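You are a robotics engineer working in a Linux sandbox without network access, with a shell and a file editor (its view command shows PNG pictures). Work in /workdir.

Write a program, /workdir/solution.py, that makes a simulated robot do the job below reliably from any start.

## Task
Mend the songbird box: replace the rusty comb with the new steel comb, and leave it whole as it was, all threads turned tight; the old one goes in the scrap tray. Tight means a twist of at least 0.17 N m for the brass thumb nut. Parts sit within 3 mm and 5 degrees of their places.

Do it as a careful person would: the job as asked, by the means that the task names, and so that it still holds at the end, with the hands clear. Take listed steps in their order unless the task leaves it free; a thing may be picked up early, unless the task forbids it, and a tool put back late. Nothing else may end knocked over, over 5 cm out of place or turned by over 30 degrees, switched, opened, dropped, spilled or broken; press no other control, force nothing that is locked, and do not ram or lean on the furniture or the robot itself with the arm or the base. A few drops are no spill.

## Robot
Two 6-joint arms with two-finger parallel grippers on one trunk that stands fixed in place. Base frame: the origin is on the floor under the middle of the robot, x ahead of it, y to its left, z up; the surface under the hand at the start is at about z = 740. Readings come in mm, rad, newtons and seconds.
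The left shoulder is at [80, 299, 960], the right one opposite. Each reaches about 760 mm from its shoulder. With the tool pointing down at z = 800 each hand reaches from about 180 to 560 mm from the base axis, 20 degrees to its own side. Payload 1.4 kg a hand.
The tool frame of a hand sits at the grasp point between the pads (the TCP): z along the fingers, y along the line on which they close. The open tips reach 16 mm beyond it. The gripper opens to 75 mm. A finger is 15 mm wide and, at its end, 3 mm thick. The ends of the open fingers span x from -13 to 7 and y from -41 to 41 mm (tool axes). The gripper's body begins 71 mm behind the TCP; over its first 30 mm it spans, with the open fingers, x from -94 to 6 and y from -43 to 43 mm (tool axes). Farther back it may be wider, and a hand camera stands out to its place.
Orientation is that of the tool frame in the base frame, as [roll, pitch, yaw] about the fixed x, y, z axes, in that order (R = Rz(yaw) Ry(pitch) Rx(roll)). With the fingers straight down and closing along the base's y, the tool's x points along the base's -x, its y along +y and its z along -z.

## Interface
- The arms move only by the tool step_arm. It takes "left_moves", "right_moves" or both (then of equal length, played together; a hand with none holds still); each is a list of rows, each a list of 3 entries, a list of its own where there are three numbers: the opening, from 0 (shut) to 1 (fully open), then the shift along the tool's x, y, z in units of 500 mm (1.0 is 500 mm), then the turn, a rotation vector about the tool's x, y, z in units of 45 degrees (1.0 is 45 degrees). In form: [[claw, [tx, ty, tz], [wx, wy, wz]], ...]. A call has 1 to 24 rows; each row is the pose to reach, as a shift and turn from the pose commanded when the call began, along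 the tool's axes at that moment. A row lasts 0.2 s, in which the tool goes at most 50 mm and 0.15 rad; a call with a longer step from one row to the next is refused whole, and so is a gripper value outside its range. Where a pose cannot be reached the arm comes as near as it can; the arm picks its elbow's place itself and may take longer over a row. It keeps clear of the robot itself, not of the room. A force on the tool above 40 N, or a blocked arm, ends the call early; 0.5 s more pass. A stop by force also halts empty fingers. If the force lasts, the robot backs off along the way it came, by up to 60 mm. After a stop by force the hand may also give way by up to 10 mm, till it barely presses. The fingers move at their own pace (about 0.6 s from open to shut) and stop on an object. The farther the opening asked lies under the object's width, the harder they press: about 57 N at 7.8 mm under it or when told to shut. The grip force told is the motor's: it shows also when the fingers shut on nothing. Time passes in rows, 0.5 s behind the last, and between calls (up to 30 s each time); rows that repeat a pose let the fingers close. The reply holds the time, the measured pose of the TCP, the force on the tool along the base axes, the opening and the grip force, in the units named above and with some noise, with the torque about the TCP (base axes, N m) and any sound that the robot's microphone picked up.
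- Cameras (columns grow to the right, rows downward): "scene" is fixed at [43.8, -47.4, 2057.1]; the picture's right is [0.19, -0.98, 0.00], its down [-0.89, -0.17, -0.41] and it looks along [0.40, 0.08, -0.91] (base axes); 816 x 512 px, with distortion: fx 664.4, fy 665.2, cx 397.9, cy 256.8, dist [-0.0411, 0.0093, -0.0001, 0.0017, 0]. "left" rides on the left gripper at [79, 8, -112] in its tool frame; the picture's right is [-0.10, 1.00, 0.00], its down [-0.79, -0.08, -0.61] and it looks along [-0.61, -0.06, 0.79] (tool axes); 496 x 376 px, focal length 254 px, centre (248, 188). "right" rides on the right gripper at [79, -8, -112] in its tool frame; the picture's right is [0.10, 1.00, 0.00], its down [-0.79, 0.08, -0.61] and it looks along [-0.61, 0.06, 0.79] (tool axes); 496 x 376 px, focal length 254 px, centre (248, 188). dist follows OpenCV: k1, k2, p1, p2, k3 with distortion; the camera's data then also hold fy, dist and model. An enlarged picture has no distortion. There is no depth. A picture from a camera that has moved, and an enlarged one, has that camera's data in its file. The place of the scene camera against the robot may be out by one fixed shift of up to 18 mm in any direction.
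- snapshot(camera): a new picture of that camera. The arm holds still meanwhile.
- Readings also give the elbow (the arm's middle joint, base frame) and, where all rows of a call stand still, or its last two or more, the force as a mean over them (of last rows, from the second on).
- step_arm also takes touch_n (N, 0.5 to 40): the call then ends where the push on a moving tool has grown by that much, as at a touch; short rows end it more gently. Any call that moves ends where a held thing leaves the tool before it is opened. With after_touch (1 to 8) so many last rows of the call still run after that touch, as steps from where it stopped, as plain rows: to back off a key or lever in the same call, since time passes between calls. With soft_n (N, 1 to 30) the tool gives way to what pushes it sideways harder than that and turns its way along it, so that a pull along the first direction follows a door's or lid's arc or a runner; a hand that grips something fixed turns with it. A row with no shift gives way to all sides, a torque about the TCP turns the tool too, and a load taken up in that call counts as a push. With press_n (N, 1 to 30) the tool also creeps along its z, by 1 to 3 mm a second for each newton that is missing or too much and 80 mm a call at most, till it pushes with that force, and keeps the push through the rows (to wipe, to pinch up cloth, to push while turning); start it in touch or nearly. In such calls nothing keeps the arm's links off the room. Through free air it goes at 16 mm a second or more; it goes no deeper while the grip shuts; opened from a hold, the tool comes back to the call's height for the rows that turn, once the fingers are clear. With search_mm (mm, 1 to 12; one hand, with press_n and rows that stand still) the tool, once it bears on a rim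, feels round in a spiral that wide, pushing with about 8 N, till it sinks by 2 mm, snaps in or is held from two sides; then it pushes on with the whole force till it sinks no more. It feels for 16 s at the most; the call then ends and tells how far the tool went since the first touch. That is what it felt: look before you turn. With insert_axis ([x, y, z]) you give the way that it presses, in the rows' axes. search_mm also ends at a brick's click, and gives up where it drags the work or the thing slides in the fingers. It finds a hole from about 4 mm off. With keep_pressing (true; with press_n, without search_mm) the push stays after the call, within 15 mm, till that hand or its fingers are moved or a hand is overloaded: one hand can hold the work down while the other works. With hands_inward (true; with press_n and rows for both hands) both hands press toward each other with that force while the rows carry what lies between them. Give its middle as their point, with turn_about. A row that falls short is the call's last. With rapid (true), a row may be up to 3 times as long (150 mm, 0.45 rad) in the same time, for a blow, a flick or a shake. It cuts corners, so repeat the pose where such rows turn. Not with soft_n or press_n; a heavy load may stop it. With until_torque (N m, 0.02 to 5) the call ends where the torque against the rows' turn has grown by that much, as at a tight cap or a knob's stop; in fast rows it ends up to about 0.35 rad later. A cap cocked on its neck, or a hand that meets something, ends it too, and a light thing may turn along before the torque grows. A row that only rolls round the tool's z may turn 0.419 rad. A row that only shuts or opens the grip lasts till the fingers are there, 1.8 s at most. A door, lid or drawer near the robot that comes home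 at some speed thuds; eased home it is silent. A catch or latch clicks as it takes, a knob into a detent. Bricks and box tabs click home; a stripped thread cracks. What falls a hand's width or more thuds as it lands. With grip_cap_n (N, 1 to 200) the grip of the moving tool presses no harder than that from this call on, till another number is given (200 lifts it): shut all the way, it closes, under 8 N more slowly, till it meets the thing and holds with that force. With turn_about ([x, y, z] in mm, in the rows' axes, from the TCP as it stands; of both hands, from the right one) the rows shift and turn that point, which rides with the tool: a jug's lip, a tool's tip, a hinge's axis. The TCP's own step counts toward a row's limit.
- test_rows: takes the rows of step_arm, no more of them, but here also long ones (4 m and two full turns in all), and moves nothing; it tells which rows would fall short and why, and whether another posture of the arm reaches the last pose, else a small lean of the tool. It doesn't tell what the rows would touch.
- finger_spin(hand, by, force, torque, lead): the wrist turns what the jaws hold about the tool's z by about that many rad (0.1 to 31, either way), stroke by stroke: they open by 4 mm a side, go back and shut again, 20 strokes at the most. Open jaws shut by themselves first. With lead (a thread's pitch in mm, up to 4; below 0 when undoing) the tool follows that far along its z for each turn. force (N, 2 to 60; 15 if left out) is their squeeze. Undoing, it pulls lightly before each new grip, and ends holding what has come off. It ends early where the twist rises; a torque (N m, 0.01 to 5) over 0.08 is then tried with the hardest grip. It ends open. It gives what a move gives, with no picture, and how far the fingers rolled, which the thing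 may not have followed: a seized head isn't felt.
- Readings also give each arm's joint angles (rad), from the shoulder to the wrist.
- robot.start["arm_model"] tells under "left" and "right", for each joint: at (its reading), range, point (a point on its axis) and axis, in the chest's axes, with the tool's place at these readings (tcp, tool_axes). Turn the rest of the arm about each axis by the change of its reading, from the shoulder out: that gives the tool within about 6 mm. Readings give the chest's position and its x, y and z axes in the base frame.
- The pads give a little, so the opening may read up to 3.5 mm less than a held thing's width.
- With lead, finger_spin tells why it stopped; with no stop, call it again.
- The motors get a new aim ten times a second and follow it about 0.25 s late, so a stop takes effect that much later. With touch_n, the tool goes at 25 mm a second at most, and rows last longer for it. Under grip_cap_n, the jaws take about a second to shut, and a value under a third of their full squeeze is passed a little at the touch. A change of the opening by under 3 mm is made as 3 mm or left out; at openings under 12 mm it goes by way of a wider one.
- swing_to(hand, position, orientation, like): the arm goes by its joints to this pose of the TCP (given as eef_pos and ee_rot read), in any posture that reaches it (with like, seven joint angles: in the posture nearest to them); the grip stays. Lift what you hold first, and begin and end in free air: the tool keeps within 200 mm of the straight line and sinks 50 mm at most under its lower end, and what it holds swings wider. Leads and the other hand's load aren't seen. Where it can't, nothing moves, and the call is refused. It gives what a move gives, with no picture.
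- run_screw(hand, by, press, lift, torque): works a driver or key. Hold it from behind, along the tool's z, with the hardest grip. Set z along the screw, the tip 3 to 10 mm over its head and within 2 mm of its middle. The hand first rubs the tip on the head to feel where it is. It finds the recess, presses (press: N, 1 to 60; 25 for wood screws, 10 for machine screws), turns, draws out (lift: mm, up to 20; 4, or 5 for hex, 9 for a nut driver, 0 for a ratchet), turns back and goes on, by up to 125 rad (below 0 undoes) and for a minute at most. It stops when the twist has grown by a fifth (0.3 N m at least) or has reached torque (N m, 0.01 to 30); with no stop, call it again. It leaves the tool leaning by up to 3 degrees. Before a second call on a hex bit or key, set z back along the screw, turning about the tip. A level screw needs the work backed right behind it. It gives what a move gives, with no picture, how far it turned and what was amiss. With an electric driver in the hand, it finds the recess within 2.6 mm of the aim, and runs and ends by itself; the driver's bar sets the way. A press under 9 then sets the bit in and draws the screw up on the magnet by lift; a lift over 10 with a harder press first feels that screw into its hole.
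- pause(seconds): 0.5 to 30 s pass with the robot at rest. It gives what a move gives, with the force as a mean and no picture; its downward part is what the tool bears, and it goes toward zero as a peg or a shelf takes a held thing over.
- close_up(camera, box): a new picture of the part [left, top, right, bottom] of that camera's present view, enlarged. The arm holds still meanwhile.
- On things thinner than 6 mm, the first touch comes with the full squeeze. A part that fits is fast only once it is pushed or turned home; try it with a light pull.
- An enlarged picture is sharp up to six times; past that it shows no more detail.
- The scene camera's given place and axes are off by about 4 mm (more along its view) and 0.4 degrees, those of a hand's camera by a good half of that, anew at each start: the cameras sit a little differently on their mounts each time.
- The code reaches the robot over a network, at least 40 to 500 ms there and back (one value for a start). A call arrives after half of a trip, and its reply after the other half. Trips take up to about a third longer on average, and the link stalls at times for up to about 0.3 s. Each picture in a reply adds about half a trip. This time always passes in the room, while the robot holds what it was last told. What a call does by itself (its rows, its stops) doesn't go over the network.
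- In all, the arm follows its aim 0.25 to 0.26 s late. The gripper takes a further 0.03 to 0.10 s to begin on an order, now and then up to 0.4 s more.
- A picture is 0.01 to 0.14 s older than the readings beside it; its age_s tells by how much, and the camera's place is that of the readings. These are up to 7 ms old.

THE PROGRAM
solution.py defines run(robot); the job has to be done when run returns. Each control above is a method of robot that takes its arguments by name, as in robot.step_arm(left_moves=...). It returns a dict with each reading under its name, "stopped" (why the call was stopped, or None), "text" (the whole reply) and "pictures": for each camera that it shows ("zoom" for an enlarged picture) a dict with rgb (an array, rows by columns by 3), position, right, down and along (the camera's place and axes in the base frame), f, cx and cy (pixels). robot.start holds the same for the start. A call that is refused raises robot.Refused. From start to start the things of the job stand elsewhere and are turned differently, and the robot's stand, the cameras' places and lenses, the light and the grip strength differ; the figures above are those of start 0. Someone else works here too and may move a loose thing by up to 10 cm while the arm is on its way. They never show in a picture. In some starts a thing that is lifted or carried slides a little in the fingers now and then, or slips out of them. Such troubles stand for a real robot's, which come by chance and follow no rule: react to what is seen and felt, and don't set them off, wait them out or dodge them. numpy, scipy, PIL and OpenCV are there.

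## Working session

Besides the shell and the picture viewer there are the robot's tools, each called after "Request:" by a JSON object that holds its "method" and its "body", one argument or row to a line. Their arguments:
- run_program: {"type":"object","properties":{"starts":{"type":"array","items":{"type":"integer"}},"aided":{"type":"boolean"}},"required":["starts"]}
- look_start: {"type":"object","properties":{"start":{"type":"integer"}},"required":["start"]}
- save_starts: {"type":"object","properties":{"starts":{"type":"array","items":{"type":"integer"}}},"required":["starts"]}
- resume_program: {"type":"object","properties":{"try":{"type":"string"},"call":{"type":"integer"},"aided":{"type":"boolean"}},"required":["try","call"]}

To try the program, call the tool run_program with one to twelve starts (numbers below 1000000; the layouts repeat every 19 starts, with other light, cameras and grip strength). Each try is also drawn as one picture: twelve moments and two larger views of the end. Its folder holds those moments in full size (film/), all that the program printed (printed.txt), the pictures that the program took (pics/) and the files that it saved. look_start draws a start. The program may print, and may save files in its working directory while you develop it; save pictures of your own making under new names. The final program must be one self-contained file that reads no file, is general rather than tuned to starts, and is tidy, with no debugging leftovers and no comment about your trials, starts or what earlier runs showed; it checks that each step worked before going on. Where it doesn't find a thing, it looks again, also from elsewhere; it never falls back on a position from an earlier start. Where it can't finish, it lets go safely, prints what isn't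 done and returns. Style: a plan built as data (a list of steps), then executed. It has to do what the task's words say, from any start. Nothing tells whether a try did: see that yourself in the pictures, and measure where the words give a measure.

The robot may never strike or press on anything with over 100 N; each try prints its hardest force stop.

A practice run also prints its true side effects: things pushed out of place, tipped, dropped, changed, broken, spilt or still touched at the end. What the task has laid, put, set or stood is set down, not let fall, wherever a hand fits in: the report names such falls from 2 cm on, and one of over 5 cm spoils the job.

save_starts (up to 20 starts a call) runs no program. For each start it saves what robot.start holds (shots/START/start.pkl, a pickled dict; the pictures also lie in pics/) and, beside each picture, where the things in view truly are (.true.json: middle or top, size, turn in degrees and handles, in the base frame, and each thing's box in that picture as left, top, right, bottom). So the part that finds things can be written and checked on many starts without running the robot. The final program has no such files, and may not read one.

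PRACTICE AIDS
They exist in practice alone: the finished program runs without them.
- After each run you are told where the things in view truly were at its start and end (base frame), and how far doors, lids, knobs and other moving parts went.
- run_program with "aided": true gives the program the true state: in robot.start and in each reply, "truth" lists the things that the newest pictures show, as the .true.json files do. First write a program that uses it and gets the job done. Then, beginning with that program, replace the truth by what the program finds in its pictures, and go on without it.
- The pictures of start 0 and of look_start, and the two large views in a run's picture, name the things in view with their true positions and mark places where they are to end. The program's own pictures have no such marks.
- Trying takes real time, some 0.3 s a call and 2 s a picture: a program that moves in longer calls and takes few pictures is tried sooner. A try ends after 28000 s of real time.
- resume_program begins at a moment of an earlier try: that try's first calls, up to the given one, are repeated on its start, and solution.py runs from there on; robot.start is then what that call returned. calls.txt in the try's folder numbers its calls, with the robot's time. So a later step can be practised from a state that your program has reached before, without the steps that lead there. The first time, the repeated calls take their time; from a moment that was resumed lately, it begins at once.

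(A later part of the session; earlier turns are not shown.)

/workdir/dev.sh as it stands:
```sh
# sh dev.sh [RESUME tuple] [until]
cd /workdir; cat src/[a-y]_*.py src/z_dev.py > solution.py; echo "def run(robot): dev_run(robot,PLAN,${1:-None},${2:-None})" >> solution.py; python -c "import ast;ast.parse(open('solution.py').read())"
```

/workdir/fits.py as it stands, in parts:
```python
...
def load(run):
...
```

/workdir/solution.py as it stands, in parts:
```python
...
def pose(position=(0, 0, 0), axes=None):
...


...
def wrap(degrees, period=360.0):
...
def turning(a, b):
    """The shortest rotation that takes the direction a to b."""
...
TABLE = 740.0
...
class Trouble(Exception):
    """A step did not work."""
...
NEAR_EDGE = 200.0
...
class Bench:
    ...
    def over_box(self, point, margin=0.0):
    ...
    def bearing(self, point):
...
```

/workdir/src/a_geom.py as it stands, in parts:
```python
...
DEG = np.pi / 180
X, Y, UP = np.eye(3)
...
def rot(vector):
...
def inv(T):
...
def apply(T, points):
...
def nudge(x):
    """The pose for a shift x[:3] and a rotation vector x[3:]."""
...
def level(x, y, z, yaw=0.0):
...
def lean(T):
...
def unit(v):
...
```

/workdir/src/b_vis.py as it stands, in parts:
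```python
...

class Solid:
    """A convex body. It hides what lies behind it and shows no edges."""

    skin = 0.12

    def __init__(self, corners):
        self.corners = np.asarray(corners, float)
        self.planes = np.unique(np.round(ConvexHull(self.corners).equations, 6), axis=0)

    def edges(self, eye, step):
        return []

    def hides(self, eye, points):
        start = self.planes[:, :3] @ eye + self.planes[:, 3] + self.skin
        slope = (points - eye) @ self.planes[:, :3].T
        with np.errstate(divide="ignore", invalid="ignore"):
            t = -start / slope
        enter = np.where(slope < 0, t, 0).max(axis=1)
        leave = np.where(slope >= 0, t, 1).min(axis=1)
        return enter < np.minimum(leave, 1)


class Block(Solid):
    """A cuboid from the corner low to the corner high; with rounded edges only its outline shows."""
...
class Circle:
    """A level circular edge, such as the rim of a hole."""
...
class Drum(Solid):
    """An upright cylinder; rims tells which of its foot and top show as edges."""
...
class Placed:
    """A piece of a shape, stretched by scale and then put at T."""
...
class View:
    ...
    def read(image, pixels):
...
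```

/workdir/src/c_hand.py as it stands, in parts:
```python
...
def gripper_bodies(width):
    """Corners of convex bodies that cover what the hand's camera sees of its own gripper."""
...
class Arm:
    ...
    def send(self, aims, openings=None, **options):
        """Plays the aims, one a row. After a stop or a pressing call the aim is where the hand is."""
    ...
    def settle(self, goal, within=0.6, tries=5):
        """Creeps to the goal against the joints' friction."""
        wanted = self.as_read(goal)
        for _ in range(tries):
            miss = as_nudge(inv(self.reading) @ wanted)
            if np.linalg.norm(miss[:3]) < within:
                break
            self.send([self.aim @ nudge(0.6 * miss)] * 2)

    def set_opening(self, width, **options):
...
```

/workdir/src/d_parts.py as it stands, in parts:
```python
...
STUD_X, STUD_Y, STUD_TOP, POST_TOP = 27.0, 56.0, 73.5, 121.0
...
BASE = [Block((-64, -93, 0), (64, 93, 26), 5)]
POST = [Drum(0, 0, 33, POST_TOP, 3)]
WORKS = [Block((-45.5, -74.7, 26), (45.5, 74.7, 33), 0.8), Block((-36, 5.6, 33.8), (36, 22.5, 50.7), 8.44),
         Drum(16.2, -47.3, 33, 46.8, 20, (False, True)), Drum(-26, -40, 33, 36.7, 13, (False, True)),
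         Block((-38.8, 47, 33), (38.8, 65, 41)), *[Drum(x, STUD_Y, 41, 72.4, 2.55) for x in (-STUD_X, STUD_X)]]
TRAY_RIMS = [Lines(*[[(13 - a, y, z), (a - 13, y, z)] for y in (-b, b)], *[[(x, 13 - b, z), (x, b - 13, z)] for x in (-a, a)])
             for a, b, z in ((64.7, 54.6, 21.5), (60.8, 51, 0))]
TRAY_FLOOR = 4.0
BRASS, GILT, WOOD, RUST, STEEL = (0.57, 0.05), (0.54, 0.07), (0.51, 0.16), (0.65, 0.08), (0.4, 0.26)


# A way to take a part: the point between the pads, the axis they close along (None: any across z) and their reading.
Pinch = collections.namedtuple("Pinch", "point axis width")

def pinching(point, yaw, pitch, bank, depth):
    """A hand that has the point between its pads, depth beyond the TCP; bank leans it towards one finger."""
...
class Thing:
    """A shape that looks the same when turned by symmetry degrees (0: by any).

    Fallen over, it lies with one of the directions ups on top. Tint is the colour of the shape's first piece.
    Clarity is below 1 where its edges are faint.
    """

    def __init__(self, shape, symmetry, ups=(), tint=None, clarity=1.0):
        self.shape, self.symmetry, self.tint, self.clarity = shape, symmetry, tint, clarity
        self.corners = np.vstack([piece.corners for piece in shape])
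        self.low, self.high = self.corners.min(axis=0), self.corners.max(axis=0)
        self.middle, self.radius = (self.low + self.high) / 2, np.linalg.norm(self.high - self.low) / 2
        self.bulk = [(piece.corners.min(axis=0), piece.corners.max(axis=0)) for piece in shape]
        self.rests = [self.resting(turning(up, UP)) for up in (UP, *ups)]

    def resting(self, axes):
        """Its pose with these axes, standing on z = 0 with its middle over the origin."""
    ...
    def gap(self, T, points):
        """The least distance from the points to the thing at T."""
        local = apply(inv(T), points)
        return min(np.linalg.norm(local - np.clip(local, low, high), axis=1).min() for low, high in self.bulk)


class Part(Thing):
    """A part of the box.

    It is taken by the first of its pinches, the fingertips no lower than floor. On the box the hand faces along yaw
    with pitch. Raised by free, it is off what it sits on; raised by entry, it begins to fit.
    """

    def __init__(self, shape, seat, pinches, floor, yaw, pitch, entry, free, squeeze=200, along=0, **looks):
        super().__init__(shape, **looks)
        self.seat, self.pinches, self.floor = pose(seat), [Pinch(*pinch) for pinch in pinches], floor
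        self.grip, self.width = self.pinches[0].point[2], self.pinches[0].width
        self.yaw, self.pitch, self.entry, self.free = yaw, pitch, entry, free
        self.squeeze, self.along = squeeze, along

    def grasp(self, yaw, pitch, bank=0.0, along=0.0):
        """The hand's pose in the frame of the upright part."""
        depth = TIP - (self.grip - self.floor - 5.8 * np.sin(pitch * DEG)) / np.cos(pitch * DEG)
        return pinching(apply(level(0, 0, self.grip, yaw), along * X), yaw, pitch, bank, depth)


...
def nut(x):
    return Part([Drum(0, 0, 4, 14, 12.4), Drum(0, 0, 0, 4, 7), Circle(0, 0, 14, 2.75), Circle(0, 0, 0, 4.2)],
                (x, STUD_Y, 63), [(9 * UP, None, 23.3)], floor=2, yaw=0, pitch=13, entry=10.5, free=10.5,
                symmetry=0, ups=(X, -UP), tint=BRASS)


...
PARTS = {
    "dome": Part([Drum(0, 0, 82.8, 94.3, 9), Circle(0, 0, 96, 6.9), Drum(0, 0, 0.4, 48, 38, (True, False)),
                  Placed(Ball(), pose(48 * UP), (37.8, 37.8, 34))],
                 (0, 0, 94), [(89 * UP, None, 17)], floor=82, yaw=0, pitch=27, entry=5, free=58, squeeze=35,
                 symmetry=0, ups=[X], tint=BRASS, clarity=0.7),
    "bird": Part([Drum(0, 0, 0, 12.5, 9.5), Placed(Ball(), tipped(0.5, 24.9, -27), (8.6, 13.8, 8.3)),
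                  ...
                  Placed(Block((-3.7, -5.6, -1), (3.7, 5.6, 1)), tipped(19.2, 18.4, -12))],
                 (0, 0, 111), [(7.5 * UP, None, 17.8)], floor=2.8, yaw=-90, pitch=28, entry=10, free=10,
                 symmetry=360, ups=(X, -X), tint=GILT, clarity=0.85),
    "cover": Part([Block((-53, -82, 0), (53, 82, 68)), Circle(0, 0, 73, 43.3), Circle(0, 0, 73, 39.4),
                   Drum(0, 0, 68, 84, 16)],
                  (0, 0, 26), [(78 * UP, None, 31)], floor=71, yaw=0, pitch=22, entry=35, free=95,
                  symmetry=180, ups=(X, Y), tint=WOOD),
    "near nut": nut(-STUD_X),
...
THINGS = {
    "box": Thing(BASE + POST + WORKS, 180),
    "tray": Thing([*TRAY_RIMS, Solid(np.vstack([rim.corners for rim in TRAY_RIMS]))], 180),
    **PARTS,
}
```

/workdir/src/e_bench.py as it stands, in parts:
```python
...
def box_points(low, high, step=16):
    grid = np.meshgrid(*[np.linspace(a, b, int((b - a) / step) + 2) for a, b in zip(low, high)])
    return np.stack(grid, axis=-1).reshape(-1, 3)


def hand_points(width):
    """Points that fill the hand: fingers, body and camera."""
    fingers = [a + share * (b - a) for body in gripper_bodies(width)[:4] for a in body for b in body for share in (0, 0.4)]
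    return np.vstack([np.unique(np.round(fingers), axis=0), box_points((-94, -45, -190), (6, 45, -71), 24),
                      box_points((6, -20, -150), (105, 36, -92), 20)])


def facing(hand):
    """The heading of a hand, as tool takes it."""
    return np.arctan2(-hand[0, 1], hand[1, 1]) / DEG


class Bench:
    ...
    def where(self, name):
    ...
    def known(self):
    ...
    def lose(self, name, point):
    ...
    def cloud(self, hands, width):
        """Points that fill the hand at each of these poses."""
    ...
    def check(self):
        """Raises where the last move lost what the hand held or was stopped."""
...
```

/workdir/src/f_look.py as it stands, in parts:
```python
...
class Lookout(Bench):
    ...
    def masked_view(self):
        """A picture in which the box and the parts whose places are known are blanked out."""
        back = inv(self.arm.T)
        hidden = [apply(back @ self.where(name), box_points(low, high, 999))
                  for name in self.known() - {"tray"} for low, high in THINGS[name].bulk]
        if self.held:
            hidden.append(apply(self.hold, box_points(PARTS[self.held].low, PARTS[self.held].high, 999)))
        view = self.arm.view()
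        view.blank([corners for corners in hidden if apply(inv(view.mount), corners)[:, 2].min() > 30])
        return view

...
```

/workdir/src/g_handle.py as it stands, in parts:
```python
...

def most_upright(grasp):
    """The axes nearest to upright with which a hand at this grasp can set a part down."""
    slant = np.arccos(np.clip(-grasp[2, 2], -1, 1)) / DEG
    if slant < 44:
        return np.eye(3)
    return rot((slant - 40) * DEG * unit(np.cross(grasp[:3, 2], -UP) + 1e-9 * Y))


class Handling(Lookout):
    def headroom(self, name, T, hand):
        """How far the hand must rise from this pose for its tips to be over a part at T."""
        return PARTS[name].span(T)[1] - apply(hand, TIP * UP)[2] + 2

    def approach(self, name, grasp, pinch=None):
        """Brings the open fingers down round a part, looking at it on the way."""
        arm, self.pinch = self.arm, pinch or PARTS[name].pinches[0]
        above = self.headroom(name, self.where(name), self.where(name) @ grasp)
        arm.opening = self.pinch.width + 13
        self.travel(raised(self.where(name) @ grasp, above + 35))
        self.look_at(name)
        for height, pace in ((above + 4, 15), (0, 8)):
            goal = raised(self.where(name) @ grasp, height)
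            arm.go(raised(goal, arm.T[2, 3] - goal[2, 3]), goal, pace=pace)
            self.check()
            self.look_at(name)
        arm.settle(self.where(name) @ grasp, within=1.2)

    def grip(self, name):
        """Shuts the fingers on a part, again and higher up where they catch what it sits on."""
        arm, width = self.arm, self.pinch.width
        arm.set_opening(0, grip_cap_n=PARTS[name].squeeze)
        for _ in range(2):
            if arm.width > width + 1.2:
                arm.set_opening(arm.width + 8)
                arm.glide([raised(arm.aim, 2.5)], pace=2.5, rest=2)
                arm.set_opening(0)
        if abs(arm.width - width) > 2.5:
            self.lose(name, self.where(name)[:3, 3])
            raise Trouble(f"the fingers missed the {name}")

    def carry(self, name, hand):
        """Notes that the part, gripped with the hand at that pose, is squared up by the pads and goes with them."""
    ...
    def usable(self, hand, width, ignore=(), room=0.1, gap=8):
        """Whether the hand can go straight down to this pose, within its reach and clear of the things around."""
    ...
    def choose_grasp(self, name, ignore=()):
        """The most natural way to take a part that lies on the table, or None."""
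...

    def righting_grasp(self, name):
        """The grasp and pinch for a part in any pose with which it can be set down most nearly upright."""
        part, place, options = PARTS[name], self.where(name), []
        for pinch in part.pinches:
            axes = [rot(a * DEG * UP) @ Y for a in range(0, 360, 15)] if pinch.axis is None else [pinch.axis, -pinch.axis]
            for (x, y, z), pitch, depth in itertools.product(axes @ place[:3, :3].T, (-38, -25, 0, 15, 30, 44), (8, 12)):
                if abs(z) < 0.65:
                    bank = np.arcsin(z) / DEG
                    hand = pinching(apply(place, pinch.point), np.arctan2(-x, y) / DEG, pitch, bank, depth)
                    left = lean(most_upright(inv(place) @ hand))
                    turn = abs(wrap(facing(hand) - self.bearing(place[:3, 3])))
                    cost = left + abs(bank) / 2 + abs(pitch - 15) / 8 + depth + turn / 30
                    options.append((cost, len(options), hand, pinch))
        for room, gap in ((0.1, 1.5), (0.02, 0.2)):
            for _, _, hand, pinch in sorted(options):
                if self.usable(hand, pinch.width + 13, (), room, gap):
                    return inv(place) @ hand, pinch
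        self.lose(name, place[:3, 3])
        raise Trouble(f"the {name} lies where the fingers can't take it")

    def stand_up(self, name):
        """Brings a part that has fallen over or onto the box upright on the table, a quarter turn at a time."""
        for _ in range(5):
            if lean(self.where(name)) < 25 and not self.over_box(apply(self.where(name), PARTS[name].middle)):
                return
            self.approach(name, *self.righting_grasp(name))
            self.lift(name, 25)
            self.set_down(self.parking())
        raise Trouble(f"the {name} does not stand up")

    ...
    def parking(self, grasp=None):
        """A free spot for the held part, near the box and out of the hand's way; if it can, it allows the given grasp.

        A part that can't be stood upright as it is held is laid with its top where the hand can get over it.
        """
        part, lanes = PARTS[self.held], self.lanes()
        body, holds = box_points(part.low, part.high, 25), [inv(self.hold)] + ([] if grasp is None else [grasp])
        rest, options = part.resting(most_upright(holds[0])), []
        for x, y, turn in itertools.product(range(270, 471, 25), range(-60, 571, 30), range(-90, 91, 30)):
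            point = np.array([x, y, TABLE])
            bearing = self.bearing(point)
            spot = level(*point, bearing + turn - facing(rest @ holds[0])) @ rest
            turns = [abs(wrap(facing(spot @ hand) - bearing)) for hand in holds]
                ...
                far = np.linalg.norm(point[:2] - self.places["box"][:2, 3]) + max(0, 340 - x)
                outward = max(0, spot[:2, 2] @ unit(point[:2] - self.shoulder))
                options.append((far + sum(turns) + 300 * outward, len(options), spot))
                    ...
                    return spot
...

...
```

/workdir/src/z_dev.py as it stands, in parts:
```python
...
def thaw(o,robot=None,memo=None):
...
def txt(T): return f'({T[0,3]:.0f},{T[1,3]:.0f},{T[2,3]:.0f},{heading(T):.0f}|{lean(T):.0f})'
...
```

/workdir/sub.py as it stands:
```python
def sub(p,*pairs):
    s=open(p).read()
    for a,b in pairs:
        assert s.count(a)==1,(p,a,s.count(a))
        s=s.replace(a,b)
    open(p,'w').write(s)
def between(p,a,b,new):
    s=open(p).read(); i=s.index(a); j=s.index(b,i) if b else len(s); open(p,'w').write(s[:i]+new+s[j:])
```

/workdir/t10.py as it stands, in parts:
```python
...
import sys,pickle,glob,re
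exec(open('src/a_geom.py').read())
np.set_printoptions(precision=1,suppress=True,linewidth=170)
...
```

```bash
cd /workdir && cp -r src old/src_ctx7 && cat > ed1.py <<'EOF'
from sub import *
sub('src/d_parts.py',
('''    Fallen over, it lies with one of the directions ups on top. Tint is the colour of the shape's first piece.
    Clarity is below 1 where its edges are faint.
    """

    def __init__(self, shape, symmetry, ups=(), tint=None, clarity=1.0):''',
'''    Fallen over, it lies with one of the directions ups on top. Tint is the colour of the shape's first piece.
    Clarity is below 1 where its edges are faint. Its bulk is that of the shape's solid pieces, if not given.
    """

    def __init__(self, shape, symmetry, ups=(), tint=None, clarity=1.0, bulk=None):'''),
('''        self.bulk = [(piece.corners.min(axis=0), piece.corners.max(axis=0)) for piece in shape]
''','''        self.bulk = [Solid(piece.corners) for piece in bulk or shape if not isinstance(piece, (Circle, Lines))]
'''),
('''        local = apply(inv(T), points)
        return min(np.linalg.norm(local - np.clip(local, low, high), axis=1).min() for low, high in self.bulk)
''','''        local = apply(inv(T), points)
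        return min(solid.gap(local) for solid in self.bulk)
'''),
('''TRAY_FLOOR = 4.0
''','''TRAY_FLOOR = 4.0
TRAY_WALLS = [Block(*np.sort(np.array(corners) * [side, side, 1], axis=0)) for side in (-1, 1)
              for corners in ([(58, -55, 0), (65, 55, 22)], [(-65, 48, 0), (65, 55, 22)])]
COVER = [Block((-53, -82, 0), (53, 82, 68)), Drum(0, 0, 68, 84, 16)]
COVER_RING = [Placed(Block((39, -11, 68), (43.3, 11, 73)), level(0, 0, 0, yaw)) for yaw in range(0, 360, 30)]
'''),
('''    "cover": Part([Block((-53, -82, 0), (53, 82, 68)), Circle(0, 0, 73, 43.3), Circle(0, 0, 73, 39.4),
                   Drum(0, 0, 68, 84, 16)],
''','''    "cover": Part([*COVER, Circle(0, 0, 73, 43.3), Circle(0, 0, 73, 39.4)],
'''),
('''symmetry=180, ups=(X, Y), tint=WOOD),''','''symmetry=180, ups=(X, Y), tint=WOOD, bulk=COVER + COVER_RING),'''),
('''for rim in TRAY_RIMS]))], 180),''','''for rim in TRAY_RIMS]))], 180, bulk=TRAY_WALLS),'''),
)
sub('src/a_geom.py',
('''        self.planes = np.unique(np.round(ConvexHull(self.corners).equations, 6), axis=0)

    def edges(self, eye, step):
        return []
''','''        self.planes = np.unique(np.round(ConvexHull(self.corners).equations, 6), axis=0)
        self.bounds = self.corners.min(axis=0), self.corners.max(axis=0)

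    def edges(self, eye, step):
        return []

    def gap(self, points):
        """The least distance from the points to the body, or a little less."""
        gaps = np.linalg.norm(points - np.clip(points, *self.bounds), axis=1)
        near = gaps < gaps.min() + 12
        gaps[near] = np.maximum(gaps[near], (points[near] @ self.planes[:, :3].T + self.planes[:, 3]).max(axis=1))
        return gaps.min()
''')) if 'class Solid' in open('src/a_geom.py').read() else sub('src/b_vis.py',
('''        self.planes = np.unique(np.round(ConvexHull(self.corners).equations, 6), axis=0)

    def edges(self, eye, step):
        return []
''','''        self.planes = np.unique(np.round(ConvexHull(self.corners).equations, 6), axis=0)
        self.bounds = self.corners.min(axis=0), self.corners.max(axis=0)

    def edges(self, eye, step):
        return []

    def gap(self, points):
        """The least distance from the points to the body, or a little less."""
        gaps = np.linalg.norm(points - np.clip(points, *self.bounds), axis=1)
        near = gaps < gaps.min() + 12
        gaps[near] = np.maximum(gaps[near], (points[near] @ self.planes[:, :3].T + self.planes[:, 3]).max(axis=1))
        return gaps.min()
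'''))
sub('src/f_look.py',
('''        hidden = [apply(back @ self.where(name), box_points(low, high, 999))
                  for name in self.known() - {"tray"} for low, high in THINGS[name].bulk]''',
'''        hidden = [apply(back @ self.where(name), box_points(*solid.bounds, 999))
                  for name in self.known() - {"tray"} for solid in THINGS[name].bulk]'''))
EOF
python ed1.py && grep -n "bulk" src/*.py | head -20; cat dv.py | head -60; cat t21.py
```

```text
src/d_parts.py:48:    Clarity is below 1 where its edges are faint. Its bulk is that of the shape's solid pieces, if not given.
src/d_parts.py:51:    def __init__(self, shape, symmetry, ups=(), tint=None, clarity=1.0, bulk=None):
src/d_parts.py:56:        self.bulk = [Solid(piece.corners) for piece in bulk or shape if not isinstance(piece, (Circle, Lines))]
src/d_parts.py:77:        return min(solid.gap(local) for solid in self.bulk)
src/d_parts.py:129:                  symmetry=180, ups=(X, Y), tint=WOOD, bulk=COVER + COVER_RING),
src/d_parts.py:140:    "tray": Thing([*TRAY_RIMS, Solid(np.vstack([rim.corners for rim in TRAY_RIMS]))], 180, bulk=TRAY_WALLS),
src/f_look.py:135:                  for name in self.known() - {"tray"} for solid in THINGS[name].bulk]
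"dev helpers on top of src/"
import glob,pickle,json,time
for _f in sorted(glob.glob('/workdir/src/[a-y]_*.py')): exec(compile(open(_f).read(),_f,'exec'))
from mont import mont
np.set_printoptions(precision=2,suppress=True,linewidth=170)
def bright(im,g=0.55): return (255*(im/255.)**g).astype(np.uint8)
def campose(p): return pose(p['position'],Rotation.from_matrix(np.array([p['right'],p['down'],p['along']]).T).as_matrix())
def readpose(r,side='left'): return pose(r[side+'_eef_pos'],Rotation.from_euler('xyz',r[side+'_ee_rot']).as_matrix())
def overlay(view,items,k=2,others=(),im=None,gap=3):
    if im is None:
        im=bright(view.rgb[:,:,::-1]); im=np.where(view.free[...,None]>0,im,im*0.7+[40,0,0]).astype(np.uint8)
        im=cv2.resize(im,None,fx=k,fy=k,interpolation=cv2.INTER_CUBIC)
    cols=[(0,255,0),(0,0,255),(255,255,0),(255,0,255),(0,255,255),(255,128,0)]
    for i,(shape,T) in enumerate(items):
        m=Marks(view,shape,T,list(others),gap)
        for u in view.pixels(apply(T,m.points)):
            u=np.round((u+0.5)*k-0.5).astype(int)
            if 0<=u[1]<im.shape[0] and 0<=u[0]<im.shape[1]: im[u[1],u[0]]=cols[i%6]
            if k>1: cv2.circle(im,tuple(u),1,cols[i%6],-1) if k>2 else None
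    return im
class Lazy(dict):
    def __missing__(s,k):
        if k!='rgb': raise KeyError(k)
        return cv2.imread(f"/workdir/runs/{s['run']}/pics/{s['file']}")[:,:,::-1].copy()
def loadlog(run):
    import os
    L=pickle.load(open(f'/workdir/runs/{run}/log.pkl','rb')); snaps=[l for l in L if l[0] in('snap','zoom')]
    files=sorted([f for f in os.listdir(f'/workdir/runs/{run}/pics') if f.endswith('.png')],key=lambda f:int(f.split('_')[0]))
    for l,f in zip(snaps[::-1],files[::-1]):
        for c in l[2]['pics']: l[2]['pics'][c]=Lazy(l[2]['pics'][c],run=run,file=f)
    return L
def shots(run):
    L=loadlog(run); S=[]
    for l in L:
        if 'left_eef_pos' in l[2]: last=l[2]
        if l[0] in('snap','zoom'): S.append((list(l[2]['pics'].values())[0],last,l))
    return L[0][2],S
def fingers(w):
    out=[]
    for s in(-1,1):
        P=np.array([[7,0,16],[7,2,16],[-9,0,16],[7,4,-5],[-25,0,-5],[-50,0,-35],[-94,0,-66],[7,0,-66],[7,25,-66],[7,24,-55],[-94,25,-66]],float)
        P[:,1]=s*(P[:,1]+w/2); out.append(P)
    out.append(np.array([[8,w/2-34,-64],[8,w/2+27,-64],[8,w/2+27,-85],[8,w/2-34,-85],[-30,w/2-34,-64],[-30,w/2+27,-64]],float))
    out.append(np.array([[8,-46,-72],[8,46,-72],[8,46,-120],[8,-46,-120]],float))
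    return out
def paramfit(data,make,par,free,rounds=(4,3,2,2),pose_sigma=(5,3),show=True,par_sigma=3):
    """data: list of (view,key,arg,others); poses dict key->T given as par['_T']; make(par,arg)->shape"""
    from scipy.spatial import cKDTree
    Ts=par['_T']; keys=list(Ts); T0=dict(Ts); p0=np.array([par[k] for k in free],float)
    def dense(view,shape,T,step):
        eye=apply(inv(T),view.mount[:3,3])
        return [e[0] for part in shape for e in part.edges(eye,step)]
    for reach in rounds:
        Js=[];offs=[];ws=[]
        for view,key,arg,others in data:
            T=Ts[key]; shape=make(par,arg); m=Marks(view,shape,T,others,3)
            if len(m.points)<3: continue
            off,w,rates=m.measure(T,reach)
            J=np.zeros((len(off),len(free)+6*len(keys))); i=len(free)+6*keys.index(key); J[:,i:i+6]=rates
            px=view.pixels(apply(T,m.points))
"t21.py RUN TAG NAME N0 N1 x y : identify on the logged close-ups"
import sys,os,pickle,time
os.environ['OMP_NUM_THREADS']=os.environ['OPENBLAS_NUM_THREADS']='1'
sys.path.insert(0,'.')
import solution as S
from solution import *
import dv
S.log=print
def go(run,tag,name,n0,n1,xy,show=False):
    L=pickle.load(open(f'runs/{run}/log.pkl','rb')); job=thaw(pickle.load(open(f'runs/{run}/ck_{tag}.pkl','rb'))['job']); arm=job.arm; last=None
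    job.outlines={}; job.lying.discard(name); job.lost[name]=np.r_[xy,TABLE]; ims=[]
    for i in range(n0+1,min(n1+1,len(L))):
        n,kw,r,_=L[i]
        if n=='step_arm': arm.take(r); last=None
        elif 'box' in kw and kw['box']!=last:
            last=kw['box']; p=dv.Lazy(r['pics']['zoom'],run=run); view=View(p,arm.mount,gripper_bodies(arm.width))
            px=view.pixels(apply(inv(arm.T),np.r_[xy,TABLE+8]))
            if not(60<px[0]<436 and 60<px[1]<316): continue
            arm.close_up=lambda *a:view
            t=time.process_time(); print('call',i,'f',round(view.f),'grain',round(view.grain,3))
            f=job.identify(name,level(*xy,TABLE))
            print('  =>',f and (txt(arm.T@f.T),round(f.merit,2)),f'{time.process_time()-t:.1f}s')
            if f: ims.append(dv.overlay(view,[(f.shape,f.T)],k=2))
    if ims: dv.mont(ims[:6],'v/a.png',3,520)
if __name__=='__main__':
    a=sys.argv; go(a[1],a[2],a[3],int(a[4]),int(a[5]),np.array([float(a[6]),float(a[7])]))
```

```bash
cd /workdir && cat > ed2.py <<'EOF'
from sub import *
between('src/e_bench.py','def hand_points(width):','def facing(hand):','''BODY = np.vstack([box_points((-100, -49, -190), (11, 49, -66), 28), box_points((-100, -49, -52), (11, 49, -52), 12),
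                  box_points((7, -24, -150), (97, 40, -96), 20), box_points((111, -24, -150), (111, 40, -112), 20)])
HEEL = [(-32, -16), (-42, -25), (-50, -31), (-58, -36), (-68, -40), (-78, -43), (-88, -45), (-99, -47)]


def hand_points(width):
    """Points that fill the fingers and, with some room to spare, their heels, the hand's body and its camera."""
    fingers = [a + share * (b - a) for body in gripper_bodies(width)[:4] for a in body for b in body for share in (0, 0.4)]
    heels = [(x, side * (width / 2 + share * z), z) for x, z in HEEL for share in (0, -0.28, -0.56) for side in (-1, 1)]
    return np.vstack([np.unique(np.round(fingers), axis=0), heels, BODY])


''')
sub('src/e_bench.py',('''int((b - a) / step) + 2)''','''int((b - a) / step) + 1 + (b > a))'''))
sub('src/d_parts.py',('''Thing(BASE + POST + WORKS, 180),''','''Thing(BASE + POST + WORKS, 180, bulk=[*BASE, *WORKS, Drum(0, 0, 33, POST_TOP, 7)]),'''))
between('src/g_handle.py','def most_upright(grasp):','class Handling','''def most_upright(part, grasp):
    """The pose nearest to upright in which a hand at this grasp can set a part on the table."""
    slant, axis = 180 - lean(grasp), unit(np.cross(grasp[:3, 2], -UP) + 1e-9 * Y)
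    for angle in np.arange(max(0, slant - 48), slant + 1, 2):
        rest = part.resting(rot(angle * DEG * axis))
        if apply(rest @ grasp, BODY)[:, 2].min() > 2:
            break
    return rest


''')
sub('src/g_handle.py',
('''left = lean(most_upright(inv(place) @ hand))''','''left = lean(most_upright(part, inv(place) @ hand))'''),
('''(-38, -25, 0, 15, 30, 44), (8, 12))''','''(-30, -18, 0, 15, 30, 40, 48), (8, 12))'''),
('''part.resting(most_upright(holds[0])), []''','''most_upright(part, holds[0]), []'''),
('''        arm.settle(self.where(name) @ grasp, within=1.2)
''','''        arm.settle(self.where(name) @ grasp, within=1.2)
        self.check()
'''),
('''        arm.set_opening(0, grip_cap_n=PARTS[name].squeeze)
''','''        arm.set_opening(0, grip_cap_n=PARTS[name].squeeze)
        self.check()
'''))
sub('src/c_hand.py',('''            if np.linalg.norm(miss[:3]) < within:
                break
            self.send([self.aim @ nudge(0.6 * miss)] * 2)
''','''            if np.linalg.norm(miss[:3]) < within or self.stopped:
                break
            self.send([self.aim @ nudge(0.6 * miss)] * 2)
'''))
EOF
python ed2.py && sh dev.sh && ls runs/026_start126 | head -40; ls t2*.py
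```

```text
calls.txt
ck_0.pkl
ck_1.pkl
ck_10.pkl
ck_11.pkl
ck_12.pkl
ck_13.pkl
ck_14.pkl
ck_15.pkl
ck_16.pkl
ck_17.pkl
ck_18.pkl
ck_19.pkl
ck_2.pkl
ck_3.pkl
ck_4.pkl
ck_5.pkl
ck_6.pkl
ck_6r152.pkl
ck_7.pkl
ck_8.pkl
ck_9.pkl
dbg.txt
film
film.png
fits.pkl
log.pkl
pics
printed.txt
solution.py
t2.py
t20.py
t21.py
t22.py
t23.py
t24.py
t25.py
t26.py
t27.py
t28.py
t29.py
```

```bash
cd /workdir && grep -c "most_upright(part" src/g_handle.py; grep -n "self.check()" src/g_handle.py | head; cat > t30.py <<'EOF'
import pickle,glob,collections,re
c=collections.Counter()
for d in sorted(glob.glob('runs/02[56]_*')):
    try: L=pickle.load(open(d+'/log.pkl','rb'))
    except Exception as e: continue
    for i,(n,kw,r,_) in enumerate(L):
        if n=='step_arm' and r.get('stopped'):
            c[('grip' if 'grip_cap_n' in kw else 'torque' if 'until_torque' in kw else 'move',re.sub(r'[\d.]+','#',r['stopped'])[:90])]+=1
for k,v in c.most_common(): print(v,k)
EOF
python t30.py
```

```text
3
30:            self.check()
33:        self.check()
39:        self.check()
72:        self.check()
74:        self.check()
160:            self.check()
37 ('torque', 'stopped in row # (left hand): the torque grew by the amount asked; the commanded pose is n')
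6 ('grip', 'stopped in row # (left hand): the held thing left the tool; the commanded pose is now the ')
5 ('move', 'stopped in row # (left hand): the held thing left the tool; the commanded pose is now the ')
1 ('move', 'stopped in row # (left hand): the force on the tool passed its limit at # N (the readings ')
```

```bash
cd /workdir && cat > t30.py <<'EOF'
import pickle,glob,collections,re
for d in sorted(glob.glob('runs/02[456]_*')):
    try: L=pickle.load(open(d+'/log.pkl','rb'))
    except Exception as e: continue
    for i,(n,kw,r,_) in enumerate(L):
        if n=='step_arm' and r.get('stopped') and 'grip_cap_n' in kw:
            print(d,i,r['left_gripper_width'],r['left_finger_force'],kw['grip_cap_n'],r['left_eef_pos'],r['stopped'][:200])
EOF
python t30.py
```

```text
runs/025_start114 153 0.0 42.7 200 [520.7, 247.1, 828.0] stopped in row 9 (left hand): the held thing left the tool; the commanded pose is now the measured one
runs/025_start114 176 0.0 44.6 200 [521.8, 245.6, 829.7] stopped in row 9 (left hand): the held thing left the tool; the commanded pose is now the measured one
runs/025_start114 198 0.0 44.3 200 [518.6, 246.8, 828.7] stopped in row 9 (left hand): the held thing left the tool; the commanded pose is now the measured one
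runs/025_start114 219 0.0 43.1 200 [516.8, 243.0, 828.6] stopped in row 8 (left hand): the held thing left the tool; the commanded pose is now the measured one
runs/025_start119 218 0.0 42.0 200 [526.5, 242.2, 831.5] stopped in row 8 (left hand): the held thing left the tool; the commanded pose is now the measured one
runs/025_start120 158 0.0 42.3 200 [523.2, 186.1, 834.0] stopped in row 8 (left hand): the held thing left the tool; the commanded pose is now the measured one
```

```bash
cd /workdir && cat > ed3.py <<'EOF'
from sub import *
sub('src/g_handle.py',
('''grip_cap_n=PARTS[name].squeeze)
        self.check()
''','''grip_cap_n=PARTS[name].squeeze)
'''),
('''            raise Trouble(f"the fingers missed the {name}")
''','''            raise Trouble(f"the fingers missed the {name}")
        self.check()
'''))
EOF
python ed3.py && sh dev.sh && cat > t31.py <<'EOF'
"t31.py NAME TAG N [box] : planner only, stand_up from random rests"
import sys,os,pickle,time,glob
os.environ['OMP_NUM_THREADS']=os.environ['OPENBLAS_NUM_THREADS']='1'
sys.path.insert(0,'.')
import solution as S
from solution import *
S.log=lambda *a:0
def load(run,tag):
    job=thaw(pickle.load(open(f'runs/{run}/ck_{tag}.pkl','rb'))['job']); job.outlines={}; job.amiss=set(); job.pinch=PARTS['bar'].pinches[0]; return job
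def pb(h): return f"p{np.arctan2(-h[2,0],-h[2,2])/DEG:.0f} b{np.arcsin(h[2,1])/DEG:.0f}"
def settle(name,spot):
    part=PARTS[name]; l=lean(spot)
    if 'nut' in name: k=0 if l<65 else 1 if l<125 else 2
    elif name=='bird': k=0 if l<20 else 1 if spot[2,0]>0 else 2
    elif name=='dome': k=0 if l<45 else 1
    else: k=int(np.argmax([r[2,:3]@spot[2,:3] for r in part.rests]))
    up=part.rests[k][2,:3]
    if part.symmetry==0 and k==1: up=unit(spot[2,:3]*[1,1,0])
    if name=='bar': up=np.eye(3)[1+np.argmax(np.abs(spot[2,1:3]))]; up=up*np.sign(up@spot[2,:3])
    R=turning(spot[:3,:3]@up,UP)@spot[:3,:3]
    return pose((*apply(spot,part.middle)[:2],TABLE))@part.resting(R)
def trial(job,name,T):
    part=PARTS[name]; job.seated.pop(name,None); job.lying.add(name); job.places[name]=T; out=[]
    for _ in range(5):
        if lean(job.where(name))<25 and not job.over_box(apply(job.where(name),part.middle)):
            g=job.choose_grasp(name); return g is not None,out+['pick' if g is not None else 'NO PICK']
        try:
            t=time.process_time(); g,job.pinch=job.righting_grasp(name); hand=job.where(name)@g; t1=time.process_time()-t
            out.append(f"[{lean(job.where(name)):.0f} w{job.pinch.width:.0f} {pb(hand)} f{wrap(facing(hand)-job.bearing(hand[:3,3])):.0f} {t1:.0f}s")
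            job.carry(name,hand); t=time.process_time(); spot=job.parking(); h=spot@inv(job.hold)
            out.append(f"-> {lean(spot):.0f} {pb(h)} ({spot[0,3]:.0f},{spot[1,3]:.0f}) {time.process_time()-t:.0f}s]")
            job.held=None; job.lying.add(name); job.places[name]=settle(name,spot)
        except Trouble as e: return False,out+[str(e)]
    return False,out
if __name__=='__main__':
    name,tag,N=sys.argv[1],sys.argv[2],int(sys.argv[3]); rng=np.random.default_rng(1); ok=0
    runs=[f'026_start{n}' for n in (126,127,129,130,131,132,133,134,136)]
    for i in range(N):
        job=load(runs[i%len(runs)],tag); part=PARTS[name]; c=job.where(name)[:3,3].copy(); job.lying.discard(name); job.seated.pop(name,None)
        while True:
            rest=part.rests[1+rng.integers(len(part.rests)-1)]
            T=level(*(c[:2]+rng.normal(size=2)*(30 if len(sys.argv)<5 else 70)),TABLE,rng.uniform(-180,180))@rest
            gap=job.gap(apply(T,box_points(part.low,part.high,8)))
            if gap>0.5 and T[0,3]>NEAR_EDGE+10: break
        r,out=trial(job,name,T); ok+=r
        print('ok ' if r else 'BAD',txt(T),f'gap {gap:.0f}',' '.join(out),flush=True)
    print(ok,'of',N)
EOF
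(timeout 550 python t31.py "far nut" 13 14 > o1.txt 2>&1 &) ; timeout 550 python t31.py bird 16 12 > o2.txt 2>&1; sleep 5; cat o1.txt o2.txt
```

```text
ok  (338,343,752,162|90) gap 58 [90 w23 p-0 b-0 f-27 0s -> 42 p48 b0 (342,334) 0s] pick
ok  (348,-18,754,0|180) gap 35 [180 w23 p-30 b-0 f-73 0s -> 102 p48 b-0 (473,474) 1s] [90 w23 p-30 b-0 f89 0s -> 12 p48 b-0 (270,241) 1s] pick
ok  (407,-45,752,91|90) gap 41 [90 w23 p-0 b15 f-43 0s -> 42 p48 b-0 (392,-3) 0s] pick
ok  (435,-16,752,104|90) gap 38 [90 w23 p-0 b15 f-35 0s -> 42 p48 b-0 (391,28) 1s] pick
ok  (494,-33,752,-35|90) gap 50 [90 w23 p40 b-0 f3 0s -> 16 p-34 b0 (369,-31) 2s] pick
ok  (396,28,752,90|90) gap 61 [90 w23 p-18 b15 f-49 0s -> 24 p48 b-0 (418,28) 0s] pick
ok  (428,62,752,166|90) gap 36 [90 w23 p-0 b-0 f19 0s -> 42 p48 b-0 (392,56) 0s] pick
ok  (339,-73,752,-80|90) gap 106 [90 w23 p15 b0 f-28 0s -> 41 p-34 b0 (392,-3) 1s] pick
ok  (352,2,754,0|180) gap 35 [180 w23 p-30 b0 f-74 0s -> 102 p48 b0 (365,-35) 0s] [90 w23 p-30 b0 f89 0s -> 12 p48 b0 (369,-31) 0s] pick
ok  (303,396,752,150|90) gap 65 [90 w23 p-30 b15 f-48 0s -> 12 p48 b-0 (344,331) 0s] pick
ok  (299,-83,752,-158|90) gap 70 [90 w23 p-30 b-0 f79 0s -> 12 p48 b0 (270,241) 1s] pick
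ok  (405,-94,752,33|90) gap 78 [90 w23 p48 b0 f84 0s -> 8 p-34 b-0 (394,-1) 1s] pick
ok  (392,-4,754,0|180) gap 78 [180 w23 p-30 b0 f-88 0s -> 102 p48 b0 (414,27) 1s] [90 w23 p-0 b0 f60 0s -> 42 p48 b0 (391,28) 1s] pick
ok  (469,-39,752,115|90) gap 66 [90 w23 p15 b-0 f-25 0s -> 57 p48 b-0 (366,-34) 0s] pick
14 of 14
BAD (349,261,749,162|90) gap 25 [90 w18 p30 b-0 f-11 0s -> 72 p48 b0 (404,-13) 1s] [90 w18 p-18 b-15 f91 0s -> 24 p48 b0 (345,250) 0s] [90 w18 p15 b-0 f-53 0s -> 57 p48 b-0 (343,258) 1s] [90 w18 p-0 b-0 f-63 0s -> 42 p48 b0 (344,254) 0s] [90 w18 p-0 b-0 f-63 0s -> 42 p48 b0 (344,254) 0s]
BAD (435,237,750,118|90) gap 18 [90 w18 p30 b-15 f-54 0s -> 24 p-36 b-0 (373,249) 1s] [90 w18 p30 b-15 f48 0s -> 24 p-36 b-0 (373,249) 1s] [90 w18 p30 b-15 f48 0s -> 24 p-36 b-0 (373,249) 1s] [90 w18 p30 b-15 f48 0s -> 24 p-36 b-0 (373,249) 1s] [90 w18 p30 b-15 f48 0s -> 24 p-36 b-0 (373,249) 1s]
BAD (415,269,749,91|90) gap 41 [90 w18 p15 b0 f98 0s -> 41 p-34 b-0 (405,310) 1s] [90 w18 p30 b15 f59 0s -> 24 p-36 b-0 (400,249) 1s] [90 w18 p15 b0 f98 0s -> 41 p-34 b0 (405,310) 1s] [90 w18 p30 b15 f59 0s -> 24 p-36 b-0 (400,249) 1s] [90 w18 p15 b0 f98 0s -> 41 p-34 b-0 (405,310) 1s]
BAD (363,267,749,104|90) gap 34 [90 w18 p15 b-0 f-69 0s -> 57 p48 b0 (341,287) 1s] [90 w18 p0 b-0 f-63 0s -> 42 p48 b-0 (343,284) 1s] [90 w18 p-0 b-0 f-63 0s -> 42 p48 b0 (343,284) 1s] [90 w18 p-0 b-0 f-63 0s -> 42 p48 b0 (343,284) 1s] [90 w18 p-0 b-0 f-63 0s -> 42 p48 b0 (343,284) 1s]
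BAD (435,255,749,-35|90) gap 27 [90 w18 p30 b15 f-29 0s -> 24 p-36 b-0 (378,276) 1s] [90 w18 p15 b-0 f68 0s -> 41 p-34 b-0 (381,279) 1s] [90 w18 p15 b-0 f59 0s -> 41 p-34 b-0 (381,279) 1s] [90 w18 p15 b-0 f59 0s -> 41 p-34 b0 (381,279) 1s] [90 w18 p15 b-0 f59 0s -> 41 p-34 b0 (381,279) 1s]
BAD (353,253,749,90|90) gap 49 [90 w18 p15 b-0 f-80 0s -> 57 p48 b0 (406,-11) 0s] [90 w18 p-18 b-15 f91 0s -> 24 p48 b0 (437,24) 0s] [90 w18 p15 b-0 f102 0s -> 57 p48 b-0 (406,-11) 0s] [90 w18 p-18 b-15 f91 0s -> 24 p48 b0 (437,24) 0s] [90 w18 p15 b-0 f102 0s -> 57 p48 b-0 (406,-11) 0s]
BAD (418,309,749,166|90) gap 20 [90 w18 p15 b-15 f-16 0s -> 57 p48 b0 (406,18) 0s] [90 w18 p0 b-0 f96 0s -> 42 p48 b-0 (409,21) 0s] [90 w18 p0 b0 f92 0s -> 42 p48 b-0 (409,21) 0s] [90 w18 p0 b0 f92 0s -> 42 p48 b-0 (409,21) 0s] [90 w18 p0 b0 f92 0s -> 42 p48 b-0 (409,21) 0s]
BAD (315,181,749,-80|90) gap 53 [90 w18 p30 b15 f-57 0s -> 24 p-36 b-0 (379,245) 1s] [90 w18 p15 b0 f68 0s -> 41 p-34 b0 (382,248) 1s] [90 w18 p30 b15 f59 0s -> 24 p-36 b-0 (379,245) 1s] [90 w18 p15 b-0 f68 0s -> 41 p-34 b-0 (382,248) 1s] [90 w18 p30 b15 f59 0s -> 24 p-36 b-0 (379,245) 1s]
BAD (388,257,750,44|90) gap 60 [90 w18 p-18 b15 f51 0s -> 24 p48 b0 (389,218) 0s] [90 w18 p15 b0 f-72 0s -> 57 p48 b0 (387,226) 1s] [90 w18 p15 b0 f-62 0s -> 57 p48 b-0 (387,226) 1s] [90 w18 p15 b0 f-62 0s -> 57 p48 b0 (387,226) 1s] [90 w18 p15 b0 f-62 0s -> 57 p48 b-0 (387,226) 1s]
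BAD (315,316,749,150|90) gap 59 [90 w18 p15 b-0 f-33 0s -> 57 p48 b-0 (343,258) 1s] [90 w18 p-0 b-0 f-63 0s -> 42 p48 b0 (344,254) 0s] [90 w18 p-0 b-0 f-63 0s -> 42 p48 b0 (344,254) 0s] [90 w18 p0 b-0 f-63 0s -> 42 p48 b0 (344,254) 0s] [90 w18 p-0 b-0 f-63 0s -> 42 p48 b0 (344,254) 0s]
BAD (359,186,749,-158|90) gap 41 [90 w18 p15 b-0 f43 0s -> 57 p48 b0 (380,-40) 0s] [90 w18 p-18 b-15 f91 0s -> 24 p48 b0 (387,216) 0s] [90 w18 p15 b-0 f10 0s -> 57 p48 b-0 (380,-40) 0s] [90 w18 p-18 b-15 f91 0s -> 24 p48 b0 (387,216) 0s] [90 w18 p15 b-0 f10 0s -> 57 p48 b0 (380,-40) 0s]
BAD (424,211,749,33|90) gap 22 [90 w18 p30 b0 f49 0s -> 26 p-34 b0 (403,306) 1s] [90 w18 p30 b15 f59 0s -> 24 p-36 b-0 (400,249) 1s] [90 w18 p15 b0 f98 0s -> 41 p-34 b0 (405,310) 1s] [90 w18 p30 b15 f59 0s -> 24 p-36 b-0 (400,249) 1s] [90 w18 p15 b0 f98 0s -> 41 p-34 b-0 (405,310) 1s]
0 of 12
```

```bash
cd /workdir && cat > ed4.py <<'EOF'
from sub import *
between('src/e_bench.py','def hand_points(width):','def facing(hand):','''def hand_points(width):
    """Points that fill the fingers and, with some room to spare, their heels, the hand's body and its camera."""
    finger = [(x, y, z) for z in [*np.linspace(15.4, -9, 9), -15, -22, -30, -40, -50]
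              for x in np.linspace(6, np.interp(-z, (-15.4, 7, 30, 50), (-5, -23, -36, -48)), 6)
              for y in (0, np.interp(-z, (-15.4, 12, 50), (2.6, 8, 25)))]
    finger += [(x, share * -z, z) for x, z in HEEL for share in (0, 0.28, 0.56)]
    return np.vstack([BODY, *[np.add(finger, [0, width / 2, 0]) * [1, side, 1] for side in (-1, 1)]])


''')
sub('src/d_parts.py',
('''    with pitch. Raised by free, it is off what it sits on; raised by entry, it begins to fit.
''','''    with pitch. Raised by free, it is off what it sits on; raised by entry, it begins to fit. Let go of with a lean
    of up to steady, it falls back upright.
'''),
('''squeeze=200, along=0, **looks):''','''squeeze=200, along=0, steady=30, **looks):'''),
('''self.squeeze, self.along = squeeze, along''','''self.squeeze, self.along, self.steady = squeeze, along, steady'''),
('''entry=10.5, free=10.5,
''','''entry=10.5, free=10.5, steady=45,
'''),
('''[(7.5 * UP, None, 17.8)], floor=2.8, yaw=-90, pitch=28, entry=10, free=10,
                 symmetry=360,''','''[(z * UP, None, 17.8) for z in (7.5, 4, 1.5)], floor=2.8, yaw=-90, pitch=28,
                 entry=10, free=10, steady=17, symmetry=360,'''))
between('src/g_handle.py','    def righting_grasp(self, name):','    def stand_up(self, name):','''    def righting_grasp(self, name):
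        """The grasp and pinch for a part in any pose with which it can be stood up, or else laid better for that."""
        part, place, options = PARTS[name], self.where(name), []
        for rank, pinch in enumerate(part.pinches):
            axes = [rot(a * DEG * UP) @ Y for a in range(0, 360, 15)] if pinch.axis is None else [pinch.axis, -pinch.axis]
            for (x, y, z), pitch, depth in itertools.product(axes @ place[:3, :3].T, PITCHES, (8, 12)):
                if abs(z) < 0.65:
                    bank = np.arcsin(z) / DEG
                    hand = pinching(apply(place, pinch.point), np.arctan2(-x, y) / DEG, pitch, bank, depth)
                    left = lean(most_upright(part, inv(place) @ hand))
                    ahead = place[:2, 2] @ level(0, 0, 0, facing(hand))[:2, 0]
                    turn = abs(wrap(facing(hand) - self.bearing(place[:3, 3])))
                    cost = left / 2 + (left > part.steady) * (100 + 30 * ahead) \\
                        + abs(bank) / 2 + abs(pitch - 15) / 8 + depth / 2 + turn / 30 + 2 * rank
                    options.append((cost, len(options), hand, pinch))
        for room, gap in ((0.08, 1.2), (0.02, 0.2)):
            for _, _, hand, pinch in sorted(options):
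                if part.gap(place, self.cloud([hand], pinch.width + 3)) > 0 \\
                        and self.usable(hand, pinch.width + 13, (), room, gap):
                    return inv(place) @ hand, pinch
        self.lose(name, place[:3, 3])
        raise Trouble(f"the {name} lies where the fingers can't take it")

''')
sub('src/g_handle.py',
('''def most_upright(part, grasp):''','''PITCHES = (-30, -18, 0, 15, 30, 42, 48)


def most_upright(part, grasp):'''),
('''outward = max(0, spot[:2, 2] @ unit(point[:2] - self.shoulder))''','''outward = spot[:2, 2] @ unit(point[:2] - self.shoulder) * (lean(rest) > part.steady)'''))
EOF
python ed4.py && sh dev.sh && (timeout 550 python t31.py "far nut" 13 14 > o1.txt 2>&1 &) ; timeout 550 python t31.py bird 16 14 > o2.txt 2>&1; sleep 3; tail -3 o1.txt; cat o2.txt
```

```text
ok  (392,-4,754,0|180) gap 78 [180 w23 p30 b0 f17 0s -> 112 p-38 b0 (391,25) 2s] [90 w23 p30 b0 f-91 0s -> 26 p-34 b0 (393,28) 1s] pick
ok  (469,-39,752,115|90) gap 66 [90 w23 p15 b-0 f-25 1s -> 57 p48 b-0 (366,-34) 0s] pick
14 of 14
ok  (349,261,749,162|90) gap 25 [90 w18 p30 b-0 f-11 1s -> 72 p48 b0 (342,260) 1s] [90 w18 p15 b15 f118 0s -> 39 p-36 b-0 (343,166) 1s] [90 w18 p48 b-0 f-50 0s -> 12 p-30 b-0 (342,175) 0s] pick
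ok  (435,237,750,118|90) gap 18 [90 w18 p48 b0 f-53 0s -> 12 p-30 b-0 (372,275) 1s] pick
ok  (415,269,749,91|90) gap 41 [90 w18 p15 b0 f98 0s -> 41 p-34 b-0 (334,304) 1s] [90 w18 p30 b-0 f29 0s -> 28 p-32 b0 (355,302) 1s] [90 w18 p48 b0 f29 0s -> 12 p-30 b0 (400,302) 1s] pick
ok  (363,267,749,104|90) gap 34 [90 w18 p-0 b0 f111 0s -> 56 p-34 b-0 (336,337) 1s] [90 w18 p42 b0 f29 0s -> 18 p-30 b-0 (352,331) 1s] pick
ok  (435,255,749,-35|90) gap 27 [90 w18 p48 b-0 f-29 0s -> 12 p-30 b-0 (400,302) 1s] pick
ok  (353,253,749,90|90) gap 49 [90 w18 p-0 b0 f101 0s -> 56 p-34 b0 (362,306) 1s] [90 w18 p48 b0 f29 0s -> 12 p-30 b-0 (376,330) 1s] pick
BAD (418,309,749,166|90) gap 20 [90 w18 p15 b-15 f-16 1s -> 57 p48 b0 (406,18) 0s] [90 w18 p15 b15 f-84 0s -> 39 p-36 b-0 (381,279) 2s] [90 w18 p15 b0 f66 0s -> 41 p-34 b-0 (334,304) 1s] [90 w18 p30 b-0 f29 0s -> 28 p-32 b-0 (355,302) 1s] [90 w18 p48 b0 f29 0s -> 12 p-30 b0 (399,244) 1s]
ok  (315,181,749,-80|90) gap 53 [90 w18 p48 b0 f-57 0s -> 12 p-30 b-0 (450,302) 1s] pick
ok  (388,257,750,44|90) gap 60 [90 w18 p-30 b-15 f-127 1s -> 84 p-36 b-0 (358,227) 2s] [90 w18 p48 b0 f57 0s -> 12 p-30 b-0 (395,246) 1s] pick
ok  (315,316,749,150|90) gap 59 [90 w18 p-0 b-0 f-33 1s -> 42 p48 b-0 (344,254) 0s] [90 w18 p15 b15 f118 0s -> 39 p-36 b-0 (343,166) 1s] [90 w18 p48 b-0 f-50 0s -> 12 p-30 b-0 (342,175) 0s] pick
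ok  (359,186,749,-158|90) gap 41 [90 w18 p15 b-0 f43 1s -> 57 p48 b0 (380,-40) 0s] [90 w18 p15 b0 f-89 0s -> 41 p-34 b0 (359,304) 1s] [90 w18 p48 b0 f29 0s -> 12 p-30 b0 (375,268) 1s] pick
ok  (424,211,749,33|90) gap 22 [90 w18 p30 b0 f48 0s -> 28 p-32 b0 (355,302) 1s] [90 w18 p48 b0 f29 0s -> 12 p-30 b0 (400,302) 1s] pick
ok  (299,260,750,4|90) gap 56 [90 w18 p-0 b0 f13 1s -> 42 p48 b0 (336,281) 1s] [90 w18 p0 b0 f117 0s -> 56 p-34 b0 (332,343) 1s] [90 w18 p30 b0 f28 0s -> 28 p-32 b0 (351,339) 1s] [90 w18 p48 b-0 f28 0s -> 12 p-30 b0 (346,336) 1s] pick
BAD (398,274,749,115|90) gap 41 [90 w18 p-0 b0 f120 0s -> 56 p-34 b-0 (383,282) 2s] [90 w18 p30 b0 f58 0s -> 28 p-32 b0 (403,307) 1s] [90 w18 p15 b0 f59 0s -> 41 p-34 b-0 (381,279) 2s] [90 w18 p30 b0 f58 0s -> 28 p-32 b0 (403,307) 1s] [90 w18 p15 b-0 f59 0s -> 41 p-34 b0 (381,279) 2s]
12 of 14
```

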